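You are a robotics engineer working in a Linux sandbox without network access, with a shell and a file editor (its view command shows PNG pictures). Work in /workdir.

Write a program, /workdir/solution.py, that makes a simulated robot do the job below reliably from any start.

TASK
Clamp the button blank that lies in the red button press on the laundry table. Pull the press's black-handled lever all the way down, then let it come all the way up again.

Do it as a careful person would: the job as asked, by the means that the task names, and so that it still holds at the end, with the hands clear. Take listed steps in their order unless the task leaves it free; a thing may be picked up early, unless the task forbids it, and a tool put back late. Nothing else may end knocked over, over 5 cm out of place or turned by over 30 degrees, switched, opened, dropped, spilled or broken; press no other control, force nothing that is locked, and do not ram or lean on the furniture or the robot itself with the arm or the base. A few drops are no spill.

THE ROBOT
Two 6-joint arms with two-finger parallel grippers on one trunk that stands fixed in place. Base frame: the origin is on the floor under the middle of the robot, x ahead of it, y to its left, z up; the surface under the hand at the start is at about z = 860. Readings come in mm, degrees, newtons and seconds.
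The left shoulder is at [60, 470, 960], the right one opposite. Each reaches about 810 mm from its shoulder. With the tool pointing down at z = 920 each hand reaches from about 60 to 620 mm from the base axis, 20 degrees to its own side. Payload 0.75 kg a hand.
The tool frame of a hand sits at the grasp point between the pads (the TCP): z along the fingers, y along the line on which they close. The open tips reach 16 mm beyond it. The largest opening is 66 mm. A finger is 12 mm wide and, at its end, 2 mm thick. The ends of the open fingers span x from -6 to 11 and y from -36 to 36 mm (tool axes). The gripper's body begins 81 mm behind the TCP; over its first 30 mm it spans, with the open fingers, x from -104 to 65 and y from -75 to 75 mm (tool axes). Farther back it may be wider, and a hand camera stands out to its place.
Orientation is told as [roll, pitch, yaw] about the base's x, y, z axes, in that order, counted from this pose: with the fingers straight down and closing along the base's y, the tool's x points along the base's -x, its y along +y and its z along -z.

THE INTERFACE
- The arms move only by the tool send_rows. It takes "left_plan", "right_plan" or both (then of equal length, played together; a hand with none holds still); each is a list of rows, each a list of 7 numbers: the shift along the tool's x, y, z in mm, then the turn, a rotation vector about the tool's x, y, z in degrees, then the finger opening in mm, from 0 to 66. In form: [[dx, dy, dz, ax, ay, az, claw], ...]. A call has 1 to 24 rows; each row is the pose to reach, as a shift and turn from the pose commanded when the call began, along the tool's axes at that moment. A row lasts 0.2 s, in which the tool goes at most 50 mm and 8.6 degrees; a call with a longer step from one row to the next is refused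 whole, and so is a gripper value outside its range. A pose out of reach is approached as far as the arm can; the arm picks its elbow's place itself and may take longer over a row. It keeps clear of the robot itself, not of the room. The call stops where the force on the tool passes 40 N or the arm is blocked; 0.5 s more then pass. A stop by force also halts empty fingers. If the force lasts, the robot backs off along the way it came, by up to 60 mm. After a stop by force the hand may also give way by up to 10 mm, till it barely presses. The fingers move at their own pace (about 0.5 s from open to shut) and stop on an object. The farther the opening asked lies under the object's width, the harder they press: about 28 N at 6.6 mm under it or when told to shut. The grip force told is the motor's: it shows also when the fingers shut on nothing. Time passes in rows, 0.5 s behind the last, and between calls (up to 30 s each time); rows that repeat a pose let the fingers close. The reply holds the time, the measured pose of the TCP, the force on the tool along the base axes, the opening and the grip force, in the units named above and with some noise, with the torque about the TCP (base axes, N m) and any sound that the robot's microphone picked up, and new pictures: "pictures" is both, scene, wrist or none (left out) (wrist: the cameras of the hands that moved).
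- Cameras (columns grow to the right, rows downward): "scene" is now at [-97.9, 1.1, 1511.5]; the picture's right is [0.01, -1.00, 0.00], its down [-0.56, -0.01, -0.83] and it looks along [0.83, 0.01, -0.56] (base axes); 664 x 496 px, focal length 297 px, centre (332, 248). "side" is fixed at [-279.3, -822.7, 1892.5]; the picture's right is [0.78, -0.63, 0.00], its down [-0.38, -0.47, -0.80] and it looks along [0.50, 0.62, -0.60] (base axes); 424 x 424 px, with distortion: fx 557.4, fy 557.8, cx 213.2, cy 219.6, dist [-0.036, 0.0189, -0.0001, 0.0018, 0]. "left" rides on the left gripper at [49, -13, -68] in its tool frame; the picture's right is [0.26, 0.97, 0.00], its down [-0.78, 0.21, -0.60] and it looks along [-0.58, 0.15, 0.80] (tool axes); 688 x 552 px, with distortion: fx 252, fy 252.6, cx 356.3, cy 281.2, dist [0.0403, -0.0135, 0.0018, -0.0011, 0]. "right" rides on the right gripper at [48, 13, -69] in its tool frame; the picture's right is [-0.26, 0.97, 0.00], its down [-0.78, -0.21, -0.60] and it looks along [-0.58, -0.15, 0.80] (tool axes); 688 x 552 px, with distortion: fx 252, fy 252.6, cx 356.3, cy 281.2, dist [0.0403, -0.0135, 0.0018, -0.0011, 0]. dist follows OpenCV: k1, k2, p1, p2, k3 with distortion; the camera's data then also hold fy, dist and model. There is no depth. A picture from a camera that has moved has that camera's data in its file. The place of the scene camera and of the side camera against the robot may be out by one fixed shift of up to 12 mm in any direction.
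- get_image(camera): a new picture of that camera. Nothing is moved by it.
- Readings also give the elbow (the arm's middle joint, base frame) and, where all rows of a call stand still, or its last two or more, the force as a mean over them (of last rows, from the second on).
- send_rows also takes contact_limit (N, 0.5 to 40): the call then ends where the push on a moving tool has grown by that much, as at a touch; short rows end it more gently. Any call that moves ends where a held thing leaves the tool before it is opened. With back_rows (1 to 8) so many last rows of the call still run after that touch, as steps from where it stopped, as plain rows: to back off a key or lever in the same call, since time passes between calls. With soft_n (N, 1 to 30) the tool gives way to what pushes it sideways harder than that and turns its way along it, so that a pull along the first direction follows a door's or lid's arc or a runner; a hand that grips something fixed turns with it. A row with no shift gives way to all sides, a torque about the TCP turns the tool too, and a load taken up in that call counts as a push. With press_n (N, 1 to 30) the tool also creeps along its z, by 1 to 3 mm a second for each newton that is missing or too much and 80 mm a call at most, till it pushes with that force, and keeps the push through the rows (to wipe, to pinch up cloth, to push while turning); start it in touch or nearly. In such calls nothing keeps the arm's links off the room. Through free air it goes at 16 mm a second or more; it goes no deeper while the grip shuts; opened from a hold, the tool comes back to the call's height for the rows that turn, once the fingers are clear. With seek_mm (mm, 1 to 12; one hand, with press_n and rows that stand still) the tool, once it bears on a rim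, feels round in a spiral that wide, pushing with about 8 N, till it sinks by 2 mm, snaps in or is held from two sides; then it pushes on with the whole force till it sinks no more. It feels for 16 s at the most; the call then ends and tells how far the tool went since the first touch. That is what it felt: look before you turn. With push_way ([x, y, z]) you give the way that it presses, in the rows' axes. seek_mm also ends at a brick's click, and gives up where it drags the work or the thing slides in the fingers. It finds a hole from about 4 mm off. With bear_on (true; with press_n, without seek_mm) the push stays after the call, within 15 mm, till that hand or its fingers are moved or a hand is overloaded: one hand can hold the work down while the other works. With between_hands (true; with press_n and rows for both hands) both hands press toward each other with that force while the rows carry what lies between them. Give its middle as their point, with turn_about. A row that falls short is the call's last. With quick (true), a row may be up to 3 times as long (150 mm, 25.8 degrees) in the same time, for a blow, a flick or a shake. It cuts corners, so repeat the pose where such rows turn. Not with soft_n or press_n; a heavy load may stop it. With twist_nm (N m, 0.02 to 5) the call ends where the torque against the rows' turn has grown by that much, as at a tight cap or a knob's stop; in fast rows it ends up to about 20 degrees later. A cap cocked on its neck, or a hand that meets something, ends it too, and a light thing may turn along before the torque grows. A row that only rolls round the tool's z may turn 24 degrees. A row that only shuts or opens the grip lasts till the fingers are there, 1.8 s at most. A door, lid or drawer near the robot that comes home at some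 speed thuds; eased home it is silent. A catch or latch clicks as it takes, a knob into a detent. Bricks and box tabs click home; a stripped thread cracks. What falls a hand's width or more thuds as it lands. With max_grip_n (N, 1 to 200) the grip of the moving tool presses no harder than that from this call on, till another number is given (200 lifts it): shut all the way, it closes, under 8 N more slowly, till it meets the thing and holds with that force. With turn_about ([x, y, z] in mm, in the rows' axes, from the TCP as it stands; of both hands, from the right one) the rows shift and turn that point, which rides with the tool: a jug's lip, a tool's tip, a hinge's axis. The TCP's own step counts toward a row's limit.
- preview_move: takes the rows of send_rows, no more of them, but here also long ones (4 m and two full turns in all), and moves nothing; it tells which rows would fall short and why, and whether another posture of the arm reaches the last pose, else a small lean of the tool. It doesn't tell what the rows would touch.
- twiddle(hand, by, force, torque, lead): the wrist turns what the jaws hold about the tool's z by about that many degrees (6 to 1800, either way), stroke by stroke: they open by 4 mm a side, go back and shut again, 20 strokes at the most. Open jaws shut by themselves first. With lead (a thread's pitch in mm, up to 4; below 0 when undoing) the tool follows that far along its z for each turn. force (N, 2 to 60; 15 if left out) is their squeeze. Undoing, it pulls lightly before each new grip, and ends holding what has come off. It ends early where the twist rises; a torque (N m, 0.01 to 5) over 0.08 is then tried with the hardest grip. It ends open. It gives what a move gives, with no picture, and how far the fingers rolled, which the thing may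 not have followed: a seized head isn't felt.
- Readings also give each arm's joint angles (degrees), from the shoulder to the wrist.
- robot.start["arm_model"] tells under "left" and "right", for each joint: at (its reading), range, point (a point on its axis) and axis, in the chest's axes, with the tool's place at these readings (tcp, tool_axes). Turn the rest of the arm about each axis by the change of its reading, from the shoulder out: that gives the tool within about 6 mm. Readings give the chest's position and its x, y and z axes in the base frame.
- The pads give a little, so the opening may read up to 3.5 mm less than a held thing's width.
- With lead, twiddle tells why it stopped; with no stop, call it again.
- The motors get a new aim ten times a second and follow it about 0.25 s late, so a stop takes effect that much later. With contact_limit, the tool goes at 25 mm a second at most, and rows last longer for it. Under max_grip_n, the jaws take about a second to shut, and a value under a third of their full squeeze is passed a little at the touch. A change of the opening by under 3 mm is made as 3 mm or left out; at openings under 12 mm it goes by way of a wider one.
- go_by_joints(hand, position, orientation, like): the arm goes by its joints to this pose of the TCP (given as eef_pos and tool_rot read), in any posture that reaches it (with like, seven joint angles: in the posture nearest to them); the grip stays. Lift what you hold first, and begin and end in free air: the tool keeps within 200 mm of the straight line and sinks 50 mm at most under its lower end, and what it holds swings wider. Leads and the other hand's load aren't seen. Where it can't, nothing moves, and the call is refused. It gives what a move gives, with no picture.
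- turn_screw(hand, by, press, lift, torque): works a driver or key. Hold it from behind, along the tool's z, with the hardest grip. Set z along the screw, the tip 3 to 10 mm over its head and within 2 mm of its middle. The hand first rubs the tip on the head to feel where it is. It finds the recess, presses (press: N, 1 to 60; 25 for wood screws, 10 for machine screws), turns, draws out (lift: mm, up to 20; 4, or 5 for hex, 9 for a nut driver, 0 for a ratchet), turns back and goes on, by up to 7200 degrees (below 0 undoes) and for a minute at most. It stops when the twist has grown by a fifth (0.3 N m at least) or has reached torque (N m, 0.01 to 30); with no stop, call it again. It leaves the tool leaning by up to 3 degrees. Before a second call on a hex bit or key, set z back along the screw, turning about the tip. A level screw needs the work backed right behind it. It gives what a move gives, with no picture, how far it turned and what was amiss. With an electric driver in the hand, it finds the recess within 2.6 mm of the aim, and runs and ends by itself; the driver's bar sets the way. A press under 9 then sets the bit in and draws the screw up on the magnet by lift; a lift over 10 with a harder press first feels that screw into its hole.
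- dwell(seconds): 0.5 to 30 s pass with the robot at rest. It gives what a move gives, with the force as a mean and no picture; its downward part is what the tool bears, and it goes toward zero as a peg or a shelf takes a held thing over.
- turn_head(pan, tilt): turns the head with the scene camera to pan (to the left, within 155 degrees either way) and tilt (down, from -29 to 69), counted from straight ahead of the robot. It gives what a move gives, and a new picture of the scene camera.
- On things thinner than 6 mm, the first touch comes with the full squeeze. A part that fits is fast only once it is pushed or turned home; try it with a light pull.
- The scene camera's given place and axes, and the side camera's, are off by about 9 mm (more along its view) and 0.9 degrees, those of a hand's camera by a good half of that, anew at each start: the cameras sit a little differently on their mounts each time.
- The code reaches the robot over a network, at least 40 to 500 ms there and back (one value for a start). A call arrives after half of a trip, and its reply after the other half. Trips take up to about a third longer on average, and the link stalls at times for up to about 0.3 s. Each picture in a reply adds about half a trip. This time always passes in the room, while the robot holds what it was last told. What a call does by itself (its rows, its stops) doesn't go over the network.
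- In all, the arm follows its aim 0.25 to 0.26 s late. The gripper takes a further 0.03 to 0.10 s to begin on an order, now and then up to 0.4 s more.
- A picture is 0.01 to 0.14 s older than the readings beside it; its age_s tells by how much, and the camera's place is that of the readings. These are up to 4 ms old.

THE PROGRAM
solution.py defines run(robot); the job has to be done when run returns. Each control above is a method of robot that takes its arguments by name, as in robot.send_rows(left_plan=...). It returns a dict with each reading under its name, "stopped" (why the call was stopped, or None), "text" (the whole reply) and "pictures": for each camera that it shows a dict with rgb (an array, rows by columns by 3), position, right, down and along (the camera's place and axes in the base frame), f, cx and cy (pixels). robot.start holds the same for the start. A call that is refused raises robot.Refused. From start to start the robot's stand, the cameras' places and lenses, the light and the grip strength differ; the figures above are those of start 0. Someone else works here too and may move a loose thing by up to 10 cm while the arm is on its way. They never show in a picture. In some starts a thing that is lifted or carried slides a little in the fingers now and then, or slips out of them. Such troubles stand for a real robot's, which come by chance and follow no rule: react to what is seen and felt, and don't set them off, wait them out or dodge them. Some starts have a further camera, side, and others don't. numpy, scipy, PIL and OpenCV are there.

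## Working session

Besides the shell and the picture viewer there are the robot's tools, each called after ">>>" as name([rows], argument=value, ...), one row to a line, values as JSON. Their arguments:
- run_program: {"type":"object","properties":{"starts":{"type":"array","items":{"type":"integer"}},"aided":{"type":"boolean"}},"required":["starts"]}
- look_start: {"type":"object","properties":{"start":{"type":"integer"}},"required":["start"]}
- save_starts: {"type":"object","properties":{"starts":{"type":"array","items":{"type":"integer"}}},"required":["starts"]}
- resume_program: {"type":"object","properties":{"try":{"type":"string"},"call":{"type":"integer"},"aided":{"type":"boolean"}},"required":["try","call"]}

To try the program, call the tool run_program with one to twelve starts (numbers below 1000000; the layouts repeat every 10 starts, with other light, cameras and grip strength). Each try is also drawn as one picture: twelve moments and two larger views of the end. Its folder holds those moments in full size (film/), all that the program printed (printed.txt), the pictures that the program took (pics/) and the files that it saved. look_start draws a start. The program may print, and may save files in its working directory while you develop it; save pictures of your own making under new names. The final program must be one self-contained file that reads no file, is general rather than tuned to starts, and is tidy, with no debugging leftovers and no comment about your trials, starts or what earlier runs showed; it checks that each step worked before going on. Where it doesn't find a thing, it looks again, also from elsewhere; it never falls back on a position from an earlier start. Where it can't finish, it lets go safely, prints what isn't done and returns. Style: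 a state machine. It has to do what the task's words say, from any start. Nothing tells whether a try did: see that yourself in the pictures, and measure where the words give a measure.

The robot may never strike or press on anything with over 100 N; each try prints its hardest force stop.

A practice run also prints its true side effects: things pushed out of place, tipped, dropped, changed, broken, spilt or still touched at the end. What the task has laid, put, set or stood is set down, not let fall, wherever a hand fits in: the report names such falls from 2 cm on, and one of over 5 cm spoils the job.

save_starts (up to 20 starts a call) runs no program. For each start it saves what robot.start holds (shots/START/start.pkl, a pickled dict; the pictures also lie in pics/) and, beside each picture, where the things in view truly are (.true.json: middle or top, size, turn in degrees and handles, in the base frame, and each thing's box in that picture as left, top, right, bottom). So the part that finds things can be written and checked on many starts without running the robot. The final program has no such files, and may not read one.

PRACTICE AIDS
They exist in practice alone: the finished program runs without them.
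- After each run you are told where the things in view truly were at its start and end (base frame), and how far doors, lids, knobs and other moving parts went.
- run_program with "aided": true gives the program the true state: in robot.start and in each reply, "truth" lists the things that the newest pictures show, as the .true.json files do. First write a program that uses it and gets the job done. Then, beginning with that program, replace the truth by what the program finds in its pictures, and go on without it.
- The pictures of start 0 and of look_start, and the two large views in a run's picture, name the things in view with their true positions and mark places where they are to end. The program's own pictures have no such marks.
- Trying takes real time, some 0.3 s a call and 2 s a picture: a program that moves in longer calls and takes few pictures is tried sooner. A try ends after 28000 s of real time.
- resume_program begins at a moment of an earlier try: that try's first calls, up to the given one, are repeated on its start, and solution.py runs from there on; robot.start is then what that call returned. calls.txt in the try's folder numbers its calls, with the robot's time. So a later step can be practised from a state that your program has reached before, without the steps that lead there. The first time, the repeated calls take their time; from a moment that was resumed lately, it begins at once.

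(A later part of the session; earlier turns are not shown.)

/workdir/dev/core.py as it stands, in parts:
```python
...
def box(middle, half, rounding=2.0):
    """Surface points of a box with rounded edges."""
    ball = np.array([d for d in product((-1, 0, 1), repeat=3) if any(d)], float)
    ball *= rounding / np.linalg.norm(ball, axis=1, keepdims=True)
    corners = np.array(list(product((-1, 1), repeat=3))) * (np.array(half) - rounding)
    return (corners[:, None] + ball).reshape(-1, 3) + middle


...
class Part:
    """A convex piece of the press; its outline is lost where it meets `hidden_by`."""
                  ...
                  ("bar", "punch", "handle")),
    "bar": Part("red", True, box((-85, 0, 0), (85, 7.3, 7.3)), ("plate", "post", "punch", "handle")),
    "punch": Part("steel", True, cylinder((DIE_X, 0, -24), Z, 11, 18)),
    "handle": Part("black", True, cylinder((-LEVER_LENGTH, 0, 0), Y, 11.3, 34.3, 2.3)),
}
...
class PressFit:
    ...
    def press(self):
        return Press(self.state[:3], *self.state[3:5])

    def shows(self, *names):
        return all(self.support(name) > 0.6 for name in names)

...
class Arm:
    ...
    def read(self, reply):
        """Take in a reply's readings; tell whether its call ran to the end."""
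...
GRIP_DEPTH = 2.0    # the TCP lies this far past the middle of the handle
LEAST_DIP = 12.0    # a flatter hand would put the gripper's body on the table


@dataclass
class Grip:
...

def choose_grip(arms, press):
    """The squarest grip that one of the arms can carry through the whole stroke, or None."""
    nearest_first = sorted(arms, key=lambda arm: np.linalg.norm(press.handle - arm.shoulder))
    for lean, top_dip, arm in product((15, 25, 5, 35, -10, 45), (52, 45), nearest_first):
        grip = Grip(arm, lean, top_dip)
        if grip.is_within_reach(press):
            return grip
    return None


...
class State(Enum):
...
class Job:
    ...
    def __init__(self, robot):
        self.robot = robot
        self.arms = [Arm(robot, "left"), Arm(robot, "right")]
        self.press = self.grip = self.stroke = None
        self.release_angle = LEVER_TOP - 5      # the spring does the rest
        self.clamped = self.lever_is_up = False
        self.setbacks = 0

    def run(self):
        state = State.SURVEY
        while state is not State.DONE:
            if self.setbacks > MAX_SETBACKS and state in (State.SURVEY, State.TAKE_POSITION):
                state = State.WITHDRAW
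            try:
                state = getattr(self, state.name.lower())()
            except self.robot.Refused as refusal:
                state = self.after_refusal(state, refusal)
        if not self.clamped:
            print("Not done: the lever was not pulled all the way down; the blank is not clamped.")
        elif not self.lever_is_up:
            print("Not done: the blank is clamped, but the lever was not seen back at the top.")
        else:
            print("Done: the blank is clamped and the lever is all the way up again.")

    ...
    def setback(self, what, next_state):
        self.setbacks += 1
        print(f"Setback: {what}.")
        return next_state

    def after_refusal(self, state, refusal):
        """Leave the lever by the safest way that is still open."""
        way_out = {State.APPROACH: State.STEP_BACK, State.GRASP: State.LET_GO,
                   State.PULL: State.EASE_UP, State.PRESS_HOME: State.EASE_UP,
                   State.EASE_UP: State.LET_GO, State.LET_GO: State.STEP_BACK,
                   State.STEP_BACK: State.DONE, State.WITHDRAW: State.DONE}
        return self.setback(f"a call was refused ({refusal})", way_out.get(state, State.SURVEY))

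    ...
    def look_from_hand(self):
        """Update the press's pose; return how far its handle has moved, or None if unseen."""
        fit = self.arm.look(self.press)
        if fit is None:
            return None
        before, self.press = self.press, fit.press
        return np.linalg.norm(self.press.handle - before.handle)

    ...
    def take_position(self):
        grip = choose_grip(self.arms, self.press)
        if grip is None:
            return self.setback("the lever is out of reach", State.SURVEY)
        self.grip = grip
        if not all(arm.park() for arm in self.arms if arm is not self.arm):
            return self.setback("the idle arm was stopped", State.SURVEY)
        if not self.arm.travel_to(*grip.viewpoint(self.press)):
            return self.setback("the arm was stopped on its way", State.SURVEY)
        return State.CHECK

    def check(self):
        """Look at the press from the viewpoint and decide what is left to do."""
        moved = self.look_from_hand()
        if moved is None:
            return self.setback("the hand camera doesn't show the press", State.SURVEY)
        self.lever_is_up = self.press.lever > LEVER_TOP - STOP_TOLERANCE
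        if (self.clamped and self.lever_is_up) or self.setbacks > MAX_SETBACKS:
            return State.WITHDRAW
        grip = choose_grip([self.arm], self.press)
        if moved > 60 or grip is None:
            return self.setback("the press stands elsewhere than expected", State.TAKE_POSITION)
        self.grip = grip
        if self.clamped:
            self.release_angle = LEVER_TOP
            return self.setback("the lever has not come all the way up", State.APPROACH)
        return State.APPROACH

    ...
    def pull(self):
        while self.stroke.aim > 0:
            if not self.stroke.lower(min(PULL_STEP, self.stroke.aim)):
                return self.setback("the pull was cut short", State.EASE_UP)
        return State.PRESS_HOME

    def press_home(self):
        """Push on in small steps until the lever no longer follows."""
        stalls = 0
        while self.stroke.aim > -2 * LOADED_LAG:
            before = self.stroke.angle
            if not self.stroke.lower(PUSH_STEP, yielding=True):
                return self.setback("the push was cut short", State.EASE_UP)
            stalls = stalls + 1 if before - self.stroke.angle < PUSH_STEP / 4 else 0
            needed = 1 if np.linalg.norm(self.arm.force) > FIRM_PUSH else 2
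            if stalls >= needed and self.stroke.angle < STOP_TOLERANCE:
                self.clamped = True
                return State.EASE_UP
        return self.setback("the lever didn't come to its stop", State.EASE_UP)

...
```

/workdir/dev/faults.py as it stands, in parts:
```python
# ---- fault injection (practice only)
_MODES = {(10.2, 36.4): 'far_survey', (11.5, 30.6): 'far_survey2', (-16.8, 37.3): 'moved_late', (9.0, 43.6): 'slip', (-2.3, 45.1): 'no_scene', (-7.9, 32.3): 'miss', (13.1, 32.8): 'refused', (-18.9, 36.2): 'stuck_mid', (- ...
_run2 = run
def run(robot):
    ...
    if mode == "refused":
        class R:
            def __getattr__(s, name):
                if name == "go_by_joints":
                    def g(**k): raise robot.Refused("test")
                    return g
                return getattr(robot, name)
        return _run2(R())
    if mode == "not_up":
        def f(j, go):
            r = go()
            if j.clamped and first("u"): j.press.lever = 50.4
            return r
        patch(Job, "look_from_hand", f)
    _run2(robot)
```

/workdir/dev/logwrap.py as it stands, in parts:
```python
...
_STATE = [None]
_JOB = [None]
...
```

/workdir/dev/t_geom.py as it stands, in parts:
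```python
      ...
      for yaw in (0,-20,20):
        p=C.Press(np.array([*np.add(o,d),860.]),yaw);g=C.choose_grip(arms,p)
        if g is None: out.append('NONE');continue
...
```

>>> run_program(starts=[11,10,41,44], aided=true)

```text
start 11: the program ran to its end; ended at 92 s after 46 calls; force stops 0; side effects: none; picture: runs/016_start11/film.png
truly, at the start (base frame, mm): button press lever middle [519.0, -10.0, 1026.0], turned to -55.0 degrees (shut -55.0, open 0.0)
truly, at the end (base frame, mm): button press lever middle [516.0, -11.0, 1026.0], turned to -55.0 degrees (shut -55.0, open 0.0)
truly, parts that move: button press lever turns from -55 (shut) to 0 (open) degrees: -55 at the start, -55 to 0 on the way, -55 at the end; bobbin winder slider slides from 0 (shut) to 30 (open) mm: 0 at the start, 0 to 0 on the way, 0 at the end; sewing machine handwheel turns from 0 (shut) to 360 (open) degrees: 0 at the start, 0 to 0 on the way, 0 at the end
MODE slip
Setback: the pull was cut short.
Setback: the lever could not be eased up.
Done: the blank is clamped and the lever is all the way up again.

start 10: the program ran to its end; ended at 55 s after 33 calls; force stops 0; side effects: none; picture: runs/016_start10/film.png
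truly, at the start (base frame, mm): button press lever middle [469.0, 40.0, 1026.0], turned to -55.0 degrees (shut -55.0, open 0.0); button blank middle [450.0, 40.0, 892.0], turned 90.0 degrees; rolled sports sock pair middle [612.0, -497.0, 883.0]; peg arm middle [598.0, -347.0, 865.0], turned to -0.0 degrees (shut 0.0, open 14.0); button press middle [475.0, 40.0, 894.0], turned -90.0 degrees; clothes peg middle [606.0, -349.0, 865.0], turned -82.0 degrees; coin middle [600.0, -620.0, 861.0], turned 90.0 degrees
truly, at the end (base frame, mm): button press lever middle [468.0, 41.0, 1026.0], turned to -55.0 degrees (shut -55.0, open 0.0); rolled sports sock pair middle [612.0, -497.0, 883.0]; steel bobbin middle [620.0, 490.0, 869.0], turned -90.0 degrees; steel bobbin middle [620.0, 530.0, 869.0], turned -90.0 degrees; notions tray middle [620.0, 370.0, 880.0], turned -90.0 degrees; peg arm middle [598.0, -347.0, 865.0], turned to -0.0 degrees (shut 0.0, open 14.0); clothes peg middle [606.0, -349.0, 865.0], turned -82.0 degrees; coin middle [600.0, -620.0, 861.0], turned 90.0 degrees
truly, parts that move: button press lever turns from -55 (shut) to 0 (open) degrees: -55 at the start, -55 to -0 on the way, -55 at the end; peg arm turns from 0 (shut) to 14 (open) degrees: -0 at the start, -0 to -0 on the way, -0 at the end; bobbin winder slider slides from 0 (shut) to 30 (open) mm: 0 at the start, 0 to 0 on the way, 0 at the end; ultrasonic start button slides from 0 (shut) to 4 (open) mm: -0 at the start, -0 to -0 on the way, -0 at the end; sewing machine handwheel turns from 0 (shut) to 360 (open) degrees: 0 at the start, 0 to 0 on the way, 0 at the end
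MODE stuck
Setback: the lever could not be eased up.
Done: the blank is clamped and the lever is all the way up again.

start 41: the program ran to its end; ended at 62 s after 32 calls; force stops 0; side effects: none; picture: runs/016_start41/film.png
truly, at the start (base frame, mm): button press lever middle [519.0, -10.0, 1026.0], turned to -55.0 degrees (shut -55.0, open 0.0)
truly, at the end (base frame, mm): button press lever middle [515.0, -12.0, 1026.0], turned to -55.0 degrees (shut -55.0, open 0.0)
truly, parts that move: button press lever turns from -55 (shut) to 0 (open) degrees: -55 at the start, -55 to 0 on the way, -55 at the end; bobbin winder slider slides from 0 (shut) to 30 (open) mm: 0 at the start, 0 to 0 on the way, 0 at the end; sewing machine handwheel turns from 0 (shut) to 360 (open) degrees: 0 at the start, 0 to 0 on the way, 0 at the end
MODE stuck_mid
Setback: the lever could not be eased up.
Done: the blank is clamped and the lever is all the way up again.

start 44: the program ran to its end; ended at 56 s after 32 calls; force stops 0; side effects: none; picture: runs/016_start44/film.png
truly, at the start (base frame, mm): button press lever middle [519.0, -10.0, 1026.0], turned to -55.0 degrees (shut -55.0, open 0.0)
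truly, at the end (base frame, mm): button press lever middle [517.0, -9.0, 1026.0], turned to -55.0 degrees (shut -55.0, open 0.0)
truly, parts that move: button press lever turns from -55 (shut) to 0 (open) degrees: -55 at the start, -55 to 0 on the way, -55 at the end; bobbin winder slider slides from 0 (shut) to 30 (open) mm: 0 at the start, 0 to 0 on the way, 0 at the end; ultrasonic start button slides from 0 (shut) to 4 (open) mm: -0 at the start, -0 to -0 on the way, -0 at the end; sewing machine handwheel turns from 0 (shut) to 360 (open) degrees: 0 at the start, 0 to 0 on the way, 0 at the end
MODE stuck_loaded
Setback: the lever could not be eased up.
Done: the blank is clamped and the lever is all the way up again.
```

```bash
cd /workdir && python - <<'EOF'
s=open('dev/core.py').read()
def rep(a,b):
    global s
    assert s.count(a)==1,(a,s.count(a))
    s=s.replace(a,b)
rep('''LEAST_DIP = 12.0    # a flatter hand would put the gripper's body on the table
''','''LEAST_DIP = 12.0    # a flatter hand would put the gripper's body on the table
LEANS = (15, 25, 5, 35, -10, 45)
TOP_DIPS = (52, 45)
''')
rep('''def choose_grip(arms, press):
    """The squarest grip that one of the arms can carry through the whole stroke, or None."""
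    nearest_first = sorted(arms, key=lambda arm: np.linalg.norm(press.handle - arm.shoulder))
    for lean, top_dip, arm in product((15, 25, 5, 35, -10, 45), (52, 45), nearest_first):
''','''def choose_grip(arms, press, failed_leans):
    """The first grip that one of the arms can carry through the whole stroke, or None."""
    nearest_first = sorted(arms, key=lambda arm: np.linalg.norm(press.handle - arm.shoulder))
    untried_first = sorted(LEANS, key=failed_leans.count)
    for lean, top_dip, arm in product(untried_first, TOP_DIPS, nearest_first):
''')
rep("grip = choose_grip(self.arms, self.press)","grip = choose_grip(self.arms, self.press, self.failed_leans)")
rep("grip = choose_grip([self.arm], self.press)","grip = choose_grip([self.arm], self.press, self.failed_leans)")
rep('''        self.clamped = self.lever_is_up = False
        self.setbacks = 0
''','''        self.blank_seen = self.clamped = self.lever_is_up = False
        self.setbacks, self.failed_leans = 0, []
''')
rep('''            print("Not done: the blank is clamped, but the lever was not seen back at the top.")
        else:
''','''            print("Not done: the lever was pulled down, but was not seen back at the top.")
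        elif not self.blank_seen:
            print("Not sure: the lever was pulled and is up again, but no blank was seen under it.")
        else:
''')
rep('''    def after_refusal(self, state, refusal):''','''    def failed_stroke(self, what):
        """Give up this pull; the next one is to hold the handle in another way."""
        self.failed_leans.append(self.grip.lean)
        return self.setback(what, State.EASE_UP)

    def after_refusal(self, state, refusal):''')
rep('return self.setback("the pull was cut short", State.EASE_UP)','return self.failed_stroke("the pull was cut short")')
rep('return self.setback("the push was cut short", State.EASE_UP)','return self.failed_stroke("the push was cut short")')
rep('''return self.setback("the lever didn't come to its stop", State.EASE_UP)''','''return self.failed_stroke("the lever didn't come to its stop")''')
rep('''        before, self.press = self.press, fit.press
''','''        self.blank_seen = self.blank_seen or fit.shows("blank")
        before, self.press = self.press, fit.press
''')
open('dev/core.py','w').write(s)

s=open('dev/faults.py').read()
s=s.replace("(10.2, 36.4): 'far_survey'","(10.2, 36.4): 'stop2'").replace("(-14.2, 48.3): 'stuck'","(-14.2, 48.3): 'stop2'").replace("(-18.9, 36.2): 'stuck_mid'","(-18.9, 36.2): 'stop1'")
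s=s.replace('''    if mode == "not_up":''','''    if mode.startswith("stop"):
        class R:
            def __getattr__(s, name):
                if name == "send_rows" and _STATE[0] == "pull" and len(_JOB[0].failed_leans) < int(mode[-1]) and _JOB[0].stroke.aim < 30:
                    def g(**k):
                        o = robot.send_rows(contact_limit=2, **k); print("lean", _JOB[0].grip.lean, "stopped:", o["stopped"]); return o
                    return g
                return getattr(robot, name)
        _run2(R()); print("last lean", _JOB[0].grip.lean); return
    if mode == "not_up":''')
open('dev/faults.py','w').write(s)
EOF
sed -i 's/C.choose_grip(arms,p)/C.choose_grip(arms,p,[])/' dev/t_geom.py
cat dev/core.py dev/logwrap.py dev/faults.py > solution.py; awk 'length>100{print FILENAME": "FNR": "length}' dev/core.py
```

```text
dev/core.py: 72: 101
```

>>> run_program(starts=[1,10,41], aided=true)

```text
start 1: the program ran to its end; ended at 117 s after 60 calls; force stops 0; side effects: none; picture: runs/017_start1/film.png
truly, at the start (base frame, mm): button press lever middle [519.0, -10.0, 1026.0], turned to -55.0 degrees (shut -55.0, open 0.0)
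truly, at the end (base frame, mm): button press lever middle [511.0, -13.0, 1026.0], turned to -55.0 degrees (shut -55.0, open 0.0)
truly, parts that move: button press lever turns from -55 (shut) to 0 (open) degrees: -55 at the start, -55 to 0 on the way, -55 at the end; bobbin winder slider slides from 0 (shut) to 30 (open) mm: 0 at the start, 0 to 0 on the way, 0 at the end; sewing machine handwheel turns from 0 (shut) to 360 (open) degrees: 0 at the start, 0 to 0 on the way, 0 at the end
MODE stop2
lean 15 stopped: stopped in row 7 (right hand): the force on the tool changed by as much as was asked; the commanded pose now lies on the row's line, as far along as the tool got
Setback: the pull was cut short.
lean 25 stopped: stopped in row 3 (right hand): the force on the tool changed by as much as was asked; the commanded pose now lies on the row's line, as far along as the tool got
Setback: the pull was cut short.
Done: the blank is clamped and the lever is all the way up again.
last lean 5

start 10: the program ran to its end; ended at 106 s after 60 calls; force stops 0; side effects: none; picture: runs/017_start10/film.png
truly, at the start (base frame, mm): button press lever middle [469.0, 40.0, 1026.0], turned to -55.0 degrees (shut -55.0, open 0.0); button blank middle [450.0, 40.0, 892.0], turned 90.0 degrees; rolled sports sock pair middle [612.0, -497.0, 883.0]; peg arm middle [598.0, -347.0, 865.0], turned to -0.0 degrees (shut 0.0, open 14.0); button press middle [475.0, 40.0, 894.0], turned -90.0 degrees; clothes peg middle [606.0, -349.0, 865.0], turned -82.0 degrees; coin middle [600.0, -620.0, 861.0], turned 90.0 degrees
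truly, at the end (base frame, mm): button press lever middle [460.0, 44.0, 1026.0], turned to -55.0 degrees (shut -55.0, open 0.0); rolled sports sock pair middle [612.0, -497.0, 883.0]; steel bobbin middle [620.0, 490.0, 869.0], turned -90.0 degrees; steel bobbin middle [620.0, 530.0, 869.0], turned -90.0 degrees; notions tray middle [620.0, 370.0, 880.0], turned -90.0 degrees; peg arm middle [598.0, -347.0, 865.0], turned to -0.0 degrees (shut 0.0, open 14.0); clothes peg middle [606.0, -349.0, 865.0], turned -82.0 degrees; coin middle [600.0, -620.0, 861.0], turned 90.0 degrees
truly, parts that move: button press lever turns from -55 (shut) to 0 (open) degrees: -55 at the start, -55 to 0 on the way, -55 at the end; peg arm turns from 0 (shut) to 14 (open) degrees: -0 at the start, -0 to -0 on the way, -0 at the end; bobbin winder slider slides from 0 (shut) to 30 (open) mm: 0 at the start, 0 to 0 on the way, 0 at the end; ultrasonic start button slides from 0 (shut) to 4 (open) mm: -0 at the start, -0 to -0 on the way, -0 at the end; sewing machine handwheel turns from 0 (shut) to 360 (open) degrees: 0 at the start, 0 to 0 on the way, 0 at the end
MODE stop2
lean 15 stopped: stopped in row 4 (left hand): the force on the tool changed by as much as was asked; the commanded pose now lies on the row's line, as far along as the tool got
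Setback: the pull was cut short.
lean 25 stopped: stopped in row 4 (left hand): the force on the tool changed by as much as was asked; the commanded pose now lies on the row's line, as far along as the tool got
Setback: the pull was cut short.
Done: the blank is clamped and the lever is all the way up again.
last lean 5

start 41: the program ran to its end; ended at 97 s after 48 calls; force stops 0; side effects: none; picture: runs/017_start41/film.png
truly, at the start (base frame, mm): button press lever middle [519.0, -10.0, 1026.0], turned to -55.0 degrees (shut -55.0, open 0.0)
truly, at the end (base frame, mm): button press lever middle [508.0, -14.0, 1026.0], turned to -55.0 degrees (shut -55.0, open 0.0)
truly, parts that move: button press lever turns from -55 (shut) to 0 (open) degrees: -55 at the start, -55 to 0 on the way, -55 at the end; bobbin winder slider slides from 0 (shut) to 30 (open) mm: 0 at the start, 0 to 0 on the way, 0 at the end; sewing machine handwheel turns from 0 (shut) to 360 (open) degrees: 0 at the start, 0 to 0 on the way, 0 at the end
MODE stop1
lean 15 stopped: stopped in row 5 (right hand): the force on the tool changed by as much as was asked; the commanded pose now lies on the row's line, as far along as the tool got
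Setback: the pull was cut short.
Done: the blank is clamped and the lever is all the way up again.
last lean 25
```

```bash
cd /workdir && python - <<'EOF'
s=open('dev/core.py').read()
a='''    "bar": Part("red", True, box((-85, 0, 0), (85, 7.3, 7.3)), ("plate", "post", "punch", "handle")),
'''
b='''    "bar": Part("red", True, box((-85, 0, 0), (85, 7.3, 7.3)),
                ("plate", "post", "punch", "handle")),
'''
assert a in s
s=s.replace(a,b)
a='''LEANS = (15, 25, 5, 35, -10, 45)
TOP_DIPS = (52, 45)
'''
b='''LEANS, TOP_DIPS = (15, 25, 5, 35, -10, 45), (52, 45)    # in order of preference
'''
assert a in s
s=s.replace(a,b)
open('dev/core.py','w').write(s)
import ast,re,collections
t=ast.parse(s)
names=collections.Counter(re.findall(r'[A-Za-z_]\w*',s))
defs=[n.name for n in ast.walk(t) if isinstance(n,(ast.FunctionDef,ast.ClassDef))]+[n.id for n in ast.walk(t) if isinstance(n,ast.Name) and isinstance(n.ctx,ast.Store)]
print('used once:',sorted({d for d in defs if names[d]==1}))
print([l for l in s.split('\n') if re.search(r'open\(|pickle|truth|debug|trial|TODO',l)])
EOF
cp dev/core.py solution.py && python -c "import solution" && wc -l solution.py && md5sum solution.py
```

```text
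used once: ['approach', 'check', 'ease_up', 'grasp', 'let_go', 'press_home', 'step_back', 'survey', 'take_position', 'withdraw']
[]
744 solution.py
fad66106010e9cb2229c6c9326520a63  solution.py
```

>>> run_program(starts=[100,211,322,433,544,655,766,877,988,1099])

```text
start 100: the program ran to its end; ended at 62 s after 30 calls; force stops 0; side effects: none; picture: runs/018_start100/film.png
truly, at the start (base frame, mm): button press lever middle [469.0, 40.0, 1026.0], turned to -55.0 degrees (shut -55.0, open 0.0); rolled sports sock pair middle [612.0, -497.0, 883.0]; steel bobbin middle [620.0, 490.0, 869.0], turned -90.0 degrees; peg arm middle [598.0, -347.0, 865.0], turned to -0.0 degrees (shut 0.0, open 14.0); steel bobbin middle [620.0, 530.0, 869.0], turned -90.0 degrees; notions tray middle [620.0, 370.0, 880.0], turned -90.0 degrees; clothes peg middle [606.0, -349.0, 865.0], turned -82.0 degrees; coin middle [600.0, -620.0, 861.0], turned 90.0 degrees
truly, at the end (base frame, mm): button press lever middle [465.0, 43.0, 1026.0], turned to -55.0 degrees (shut -55.0, open 0.0); rolled sports sock pair middle [612.0, -497.0, 883.0]; steel bobbin middle [620.0, 490.0, 869.0], turned -90.0 degrees; steel bobbin middle [620.0, 530.0, 869.0], turned -90.0 degrees; notions tray middle [620.0, 370.0, 880.0], turned -90.0 degrees; peg arm middle [598.0, -347.0, 865.0], turned to -0.0 degrees (shut 0.0, open 14.0); clothes peg middle [606.0, -349.0, 865.0], turned -82.0 degrees; coin middle [600.0, -620.0, 861.0], turned 90.0 degrees
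truly, parts that move: button press lever turns from -55 (shut) to 0 (open) degrees: -55 at the start, -55 to 0 on the way, -55 at the end; peg arm turns from 0 (shut) to 14 (open) degrees: -0 at the start, -0 to -0 on the way, -0 at the end; bobbin winder slider slides from 0 (shut) to 30 (open) mm: 0 at the start, 0 to 0 on the way, 0 at the end; ultrasonic start button slides from 0 (shut) to 4 (open) mm: -0 at the start, -0 to -0 on the way, -0 at the end; sewing machine handwheel turns from 0 (shut) to 360 (open) degrees: 0 at the start, 0 to 0 on the way, 0 at the end
Done: the blank is clamped and the lever is all the way up again.

start 211: the program ran to its end; ended at 53 s after 31 calls; force stops 0; side effects: none; picture: runs/018_start211/film.png
truly, at the start (base frame, mm): button press lever middle [519.0, -10.0, 1026.0], turned to -55.0 degrees (shut -55.0, open 0.0)
truly, at the end (base frame, mm): button press lever middle [515.0, -12.0, 1026.0], turned to -55.0 degrees (shut -55.0, open 0.0)
truly, parts that move: button press lever turns from -55 (shut) to 0 (open) degrees: -55 at the start, -55 to 0 on the way, -55 at the end; bobbin winder slider slides from 0 (shut) to 30 (open) mm: 0 at the start, 0 to 0 on the way, 0 at the end; sewing machine handwheel turns from 0 (shut) to 360 (open) degrees: 0 at the start, 0 to 0 on the way, 0 at the end
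Done: the blank is clamped and the lever is all the way up again.

start 322: the program ran to its end; ended at 58 s after 32 calls; force stops 0; side effects: none; picture: runs/018_start322/film.png
truly, at the start (base frame, mm): button press lever middle [469.0, -10.0, 1026.0], turned to -55.0 degrees (shut -55.0, open 0.0); rolled sports sock pair middle [612.0, -547.0, 883.0]; peg arm middle [598.0, -397.0, 865.0], turned to -0.0 degrees (shut 0.0, open 14.0); clothes peg middle [606.0, -399.0, 865.0], turned -82.0 degrees; steel bobbin middle [620.0, 480.0, 869.0], turned -90.0 degrees; steel bobbin middle [620.0, 440.0, 869.0], turned -90.0 degrees
truly, at the end (base frame, mm): button press lever middle [465.0, -11.0, 1026.0], turned to -55.0 degrees (shut -55.0, open 0.0); rolled sports sock pair middle [612.0, -547.0, 883.0]; peg arm middle [598.0, -397.0, 865.0], turned to -0.0 degrees (shut 0.0, open 14.0); clothes peg middle [606.0, -399.0, 865.0], turned -82.0 degrees; steel bobbin middle [620.0, 480.0, 869.0], turned -90.0 degrees; steel bobbin middle [620.0, 440.0, 869.0], turned -90.0 degrees; peg arm middle [638.0, -397.0, 865.0], turned to -0.0 degrees (shut 0.0, open 14.0)
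truly, parts that move: button press lever turns from -55 (shut) to 0 (open) degrees: -55 at the start, -55 to 0 on the way, -55 at the end; peg arm turns from 0 (shut) to 14 (open) degrees: -0 at the start, -0 to -0 on the way, -0 at the end; bobbin winder slider slides from 0 (shut) to 30 (open) mm: 0 at the start, 0 to 0 on the way, 0 at the end; sewing machine handwheel turns from 0 (shut) to 360 (open) degrees: 0 at the start, 0 to 0 on the way, 0 at the end; peg arm turns from 0 (shut) to 14 (open) degrees: -0 at the start, -0 to -0 on the way, -0 at the end; peg arm turns from 0 (shut) to 14 (open) degrees: -0 at the start, -0 to -0 on the way, -0 at the end
Done: the blank is clamped and the lever is all the way up again.

start 433: the program ran to its end; ended at 53 s after 30 calls; force stops 0; side effects: none; picture: runs/018_start433/film.png
truly, at the start (base frame, mm): button press lever middle [469.0, 40.0, 1026.0], turned to -55.0 degrees (shut -55.0, open 0.0); rolled sports sock pair middle [612.0, -497.0, 883.0]; steel bobbin middle [620.0, 490.0, 869.0], turned -90.0 degrees; peg arm middle [598.0, -347.0, 865.0], turned to -0.0 degrees (shut 0.0, open 14.0); steel bobbin middle [620.0, 530.0, 869.0], turned -90.0 degrees; notions tray middle [620.0, 370.0, 880.0], turned -90.0 degrees; clothes peg middle [606.0, -349.0, 865.0], turned -82.0 degrees; coin middle [600.0, -620.0, 861.0], turned 90.0 degrees
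truly, at the end (base frame, mm): button press lever middle [466.0, 42.0, 1026.0], turned to -55.0 degrees (shut -55.0, open 0.0); rolled sports sock pair middle [612.0, -497.0, 883.0]; steel bobbin middle [620.0, 490.0, 869.0], turned -90.0 degrees; steel bobbin middle [620.0, 530.0, 869.0], turned -90.0 degrees; notions tray middle [620.0, 370.0, 880.0], turned -90.0 degrees; peg arm middle [598.0, -347.0, 865.0], turned to -0.0 degrees (shut 0.0, open 14.0); clothes peg middle [606.0, -349.0, 865.0], turned -82.0 degrees; coin middle [600.0, -620.0, 861.0], turned 90.0 degrees
truly, parts that move: button press lever turns from -55 (shut) to 0 (open) degrees: -55 at the start, -55 to 0 on the way, -55 at the end; peg arm turns from 0 (shut) to 14 (open) degrees: -0 at the start, -0 to -0 on the way, -0 at the end; bobbin winder slider slides from 0 (shut) to 30 (open) mm: 0 at the start, 0 to 0 on the way, 0 at the end; ultrasonic start button slides from 0 (shut) to 4 (open) mm: -0 at the start, -0 to -0 on the way, -0 at the end; sewing machine handwheel turns from 0 (shut) to 360 (open) degrees: 0 at the start, 0 to 0 on the way, 0 at the end
Done: the blank is clamped and the lever is all the way up again.

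start 544: the program ran to its end; ended at 53 s after 31 calls; force stops 0; side effects: none; picture: runs/018_start544/film.png
truly, at the start (base frame, mm): button press lever middle [519.0, -10.0, 1026.0], turned to -55.0 degrees (shut -55.0, open 0.0)
truly, at the end (base frame, mm): button press lever middle [513.0, -11.0, 1026.0], turned to -55.0 degrees (shut -55.0, open 0.0)
truly, parts that move: button press lever turns from -55 (shut) to 0 (open) degrees: -55 at the start, -55 to 0 on the way, -55 at the end; bobbin winder slider slides from 0 (shut) to 30 (open) mm: 0 at the start, 0 to 0 on the way, 0 at the end; ultrasonic start button slides from 0 (shut) to 4 (open) mm: -0 at the start, -0 to -0 on the way, -0 at the end; sewing machine handwheel turns from 0 (shut) to 360 (open) degrees: 0 at the start, 0 to 0 on the way, 0 at the end
Done: the blank is clamped and the lever is all the way up again.

start 655: the program ran to its end; ended at 51 s after 30 calls; force stops 0; side effects: none; picture: runs/018_start655/film.png
truly, at the start (base frame, mm): button press lever middle [469.0, -10.0, 1026.0], turned to -55.0 degrees (shut -55.0, open 0.0); rolled sports sock pair middle [612.0, -547.0, 883.0]; peg arm middle [598.0, -397.0, 865.0], turned to -0.0 degrees (shut 0.0, open 14.0); steel bobbin middle [620.0, 480.0, 869.0], turned -90.0 degrees; steel bobbin middle [620.0, 440.0, 869.0], turned -90.0 degrees; clothes peg middle [606.0, -399.0, 865.0], turned -82.0 degrees
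truly, at the end (base frame, mm): button press lever middle [462.0, -10.0, 1026.0], turned to -55.0 degrees (shut -55.0, open 0.0); rolled sports sock pair middle [612.0, -547.0, 883.0]; peg arm middle [598.0, -397.0, 865.0], turned to -0.0 degrees (shut 0.0, open 14.0); clothes peg middle [606.0, -399.0, 865.0], turned -82.0 degrees; steel bobbin middle [620.0, 480.0, 869.0], turned -90.0 degrees; steel bobbin middle [620.0, 440.0, 869.0], turned -90.0 degrees; peg arm middle [638.0, -397.0, 865.0], turned to -0.0 degrees (shut 0.0, open 14.0)
truly, parts that move: button press lever turns from -55 (shut) to 0 (open) degrees: -55 at the start, -55 to 0 on the way, -55 at the end; peg arm turns from 0 (shut) to 14 (open) degrees: -0 at the start, -0 to -0 on the way, -0 at the end; bobbin winder slider slides from 0 (shut) to 30 (open) mm: 0 at the start, 0 to 0 on the way, 0 at the end; sewing machine handwheel turns from 0 (shut) to 360 (open) degrees: 0 at the start, 0 to 0 on the way, 0 at the end; peg arm turns from 0 (shut) to 14 (open) degrees: -0 at the start, -0 to -0 on the way, -0 at the end; peg arm turns from 0 (shut) to 14 (open) degrees: -0 at the start, -0 to -0 on the way, -0 at the end
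Done: the blank is clamped and the lever is all the way up again.

start 766: the program ran to its end; ended at 54 s after 31 calls; force stops 0; side effects: none; picture: runs/018_start766/film.png
truly, at the start (base frame, mm): button press lever middle [469.0, 40.0, 1026.0], turned to -55.0 degrees (shut -55.0, open 0.0); rolled sports sock pair middle [612.0, -497.0, 883.0]; steel bobbin middle [620.0, 490.0, 869.0], turned -90.0 degrees; steel bobbin middle [620.0, 530.0, 869.0], turned -90.0 degrees; peg arm middle [598.0, -347.0, 865.0], turned to -0.0 degrees (shut 0.0, open 14.0); notions tray middle [620.0, 370.0, 880.0], turned -90.0 degrees; clothes peg middle [606.0, -349.0, 865.0], turned -82.0 degrees; coin middle [600.0, -620.0, 861.0], turned 90.0 degrees
truly, at the end (base frame, mm): button press lever middle [462.0, 42.0, 1026.0], turned to -55.0 degrees (shut -55.0, open 0.0); rolled sports sock pair middle [612.0, -497.0, 883.0]; steel bobbin middle [620.0, 490.0, 869.0], turned -90.0 degrees; steel bobbin middle [620.0, 530.0, 869.0], turned -90.0 degrees; notions tray middle [620.0, 370.0, 880.0], turned -90.0 degrees; peg arm middle [598.0, -347.0, 865.0], turned to -0.0 degrees (shut 0.0, open 14.0); clothes peg middle [606.0, -349.0, 865.0], turned -82.0 degrees; coin middle [600.0, -620.0, 861.0], turned 90.0 degrees
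truly, parts that move: button press lever turns from -55 (shut) to 0 (open) degrees: -55 at the start, -55 to 0 on the way, -55 at the end; peg arm turns from 0 (shut) to 14 (open) degrees: -0 at the start, -0 to -0 on the way, -0 at the end; bobbin winder slider slides from 0 (shut) to 30 (open) mm: 0 at the start, 0 to 0 on the way, 0 at the end; ultrasonic start button slides from 0 (shut) to 4 (open) mm: -0 at the start, -0 to -0 on the way, -0 at the end; sewing machine handwheel turns from 0 (shut) to 360 (open) degrees: 0 at the start, 0 to 0 on the way, 0 at the end
Done: the blank is clamped and the lever is all the way up again.

start 877: the program ran to its end; ended at 52 s after 31 calls; force stops 0; side effects: none; picture: runs/018_start877/film.png
truly, at the start (base frame, mm): button press lever middle [519.0, -10.0, 1026.0], turned to -55.0 degrees (shut -55.0, open 0.0)
truly, at the end (base frame, mm): button press lever middle [514.0, -11.0, 1026.0], turned to -55.0 degrees (shut -55.0, open 0.0)
truly, parts that move: button press lever turns from -55 (shut) to 0 (open) degrees: -55 at the start, -55 to 0 on the way, -55 at the end; bobbin winder slider slides from 0 (shut) to 30 (open) mm: 0 at the start, 0 to 0 on the way, 0 at the end; sewing machine handwheel turns from 0 (shut) to 360 (open) degrees: 0 at the start, 0 to 0 on the way, 0 at the end
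Done: the blank is clamped and the lever is all the way up again.

start 988: the program ran to its end; ended at 57 s after 31 calls; force stops 0; side effects: none; picture: runs/018_start988/film.png
truly, at the start (base frame, mm): button press lever middle [469.0, -10.0, 1026.0], turned to -55.0 degrees (shut -55.0, open 0.0); rolled sports sock pair middle [612.0, -547.0, 883.0]; peg arm middle [598.0, -397.0, 865.0], turned to -0.0 degrees (shut 0.0, open 14.0); clothes peg middle [606.0, -399.0, 865.0], turned -82.0 degrees; steel bobbin middle [620.0, 480.0, 869.0], turned -90.0 degrees; steel bobbin middle [620.0, 440.0, 869.0], turned -90.0 degrees
truly, at the end (base frame, mm): button press lever middle [466.0, -9.0, 1026.0], turned to -55.0 degrees (shut -55.0, open 0.0); rolled sports sock pair middle [612.0, -547.0, 883.0]; peg arm middle [598.0, -397.0, 865.0], turned to -0.0 degrees (shut 0.0, open 14.0); steel bobbin middle [620.0, 480.0, 869.0], turned -90.0 degrees; steel bobbin middle [620.0, 440.0, 869.0], turned -90.0 degrees; clothes peg middle [606.0, -399.0, 865.0], turned -82.0 degrees; notions tray middle [620.0, 320.0, 880.0], turned -90.0 degrees
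truly, parts that move: button press lever turns from -55 (shut) to 0 (open) degrees: -55 at the start, -55 to 0 on the way, -55 at the end; peg arm turns from 0 (shut) to 14 (open) degrees: -0 at the start, -0 to -0 on the way, -0 at the end; bobbin winder slider slides from 0 (shut) to 30 (open) mm: 0 at the start, 0 to 0 on the way, 0 at the end; ultrasonic start button slides from 0 (shut) to 4 (open) mm: -0 at the start, -0 to -0 on the way, -0 at the end; sewing machine handwheel turns from 0 (shut) to 360 (open) degrees: 0 at the start, 0 to 0 on the way, 0 at the end
Done: the blank is clamped and the lever is all the way up again.

start 1099: the program ran to its end; ended at 51 s after 31 calls; force stops 0; side effects: none; picture: runs/018_start1099/film.png
truly, at the start (base frame, mm): button press lever middle [469.0, 40.0, 1026.0], turned to -55.0 degrees (shut -55.0, open 0.0); rolled sports sock pair middle [612.0, -497.0, 883.0]; steel bobbin middle [620.0, 490.0, 869.0], turned -90.0 degrees; peg arm middle [598.0, -347.0, 865.0], turned to -0.0 degrees (shut 0.0, open 14.0); steel bobbin middle [620.0, 530.0, 869.0], turned -90.0 degrees; clothes peg middle [606.0, -349.0, 865.0], turned -82.0 degrees; notions tray middle [620.0, 370.0, 880.0], turned -90.0 degrees; coin middle [600.0, -620.0, 861.0], turned 90.0 degrees
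truly, at the end (base frame, mm): button press lever middle [463.0, 42.0, 1026.0], turned to -55.0 degrees (shut -55.0, open 0.0); rolled sports sock pair middle [612.0, -497.0, 883.0]; steel bobbin middle [620.0, 490.0, 869.0], turned -90.0 degrees; steel bobbin middle [620.0, 530.0, 869.0], turned -90.0 degrees; peg arm middle [598.0, -347.0, 865.0], turned to -0.0 degrees (shut 0.0, open 14.0); notions tray middle [620.0, 370.0, 880.0], turned -90.0 degrees; clothes peg middle [606.0, -349.0, 865.0], turned -82.0 degrees
truly, parts that move: button press lever turns from -55 (shut) to 0 (open) degrees: -55 at the start, -55 to 0 on the way, -55 at the end; peg arm turns from 0 (shut) to 14 (open) degrees: -0 at the start, -0 to -0 on the way, -0 at the end; bobbin winder slider slides from 0 (shut) to 30 (open) mm: 0 at the start, 0 to 0 on the way, 0 at the end; ultrasonic start button slides from 0 (shut) to 4 (open) mm: -0 at the start, -0 to -0 on the way, -0 at the end; sewing machine handwheel turns from 0 (shut) to 360 (open) degrees: 0 at the start, 0 to 0 on the way, 0 at the end
Done: the blank is clamped and the lever is all the way up again.
```

```bash
cd /workdir && md5sum solution.py dev/core.py && ls runs/018_start877 runs/018_start877/pics runs/018_start877/film
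```

```text
fad66106010e9cb2229c6c9326520a63  solution.py
fad66106010e9cb2229c6c9326520a63  dev/core.py
runs/018_start877:
calls.txt
film
film.png
pics
printed.txt
solution.py

runs/018_start877/film:
00_0s.png
01_6s.png
02_13s.png
03_13s.png
04_20s.png
05_25s.png
06_31s.png
07_40s.png
08_45s.png
09_45s.png
10_52s.png
11_52s.png

runs/018_start877/pics:
000_left.json
000_left.png
000_right.json
000_right.png
000_scene.json
000_scene.png
000_side.json
000_side.png
002_right.json
002_right.png
005_right.json
005_right.png
007_right.json
007_right.png
037_right.json
037_right.png
```

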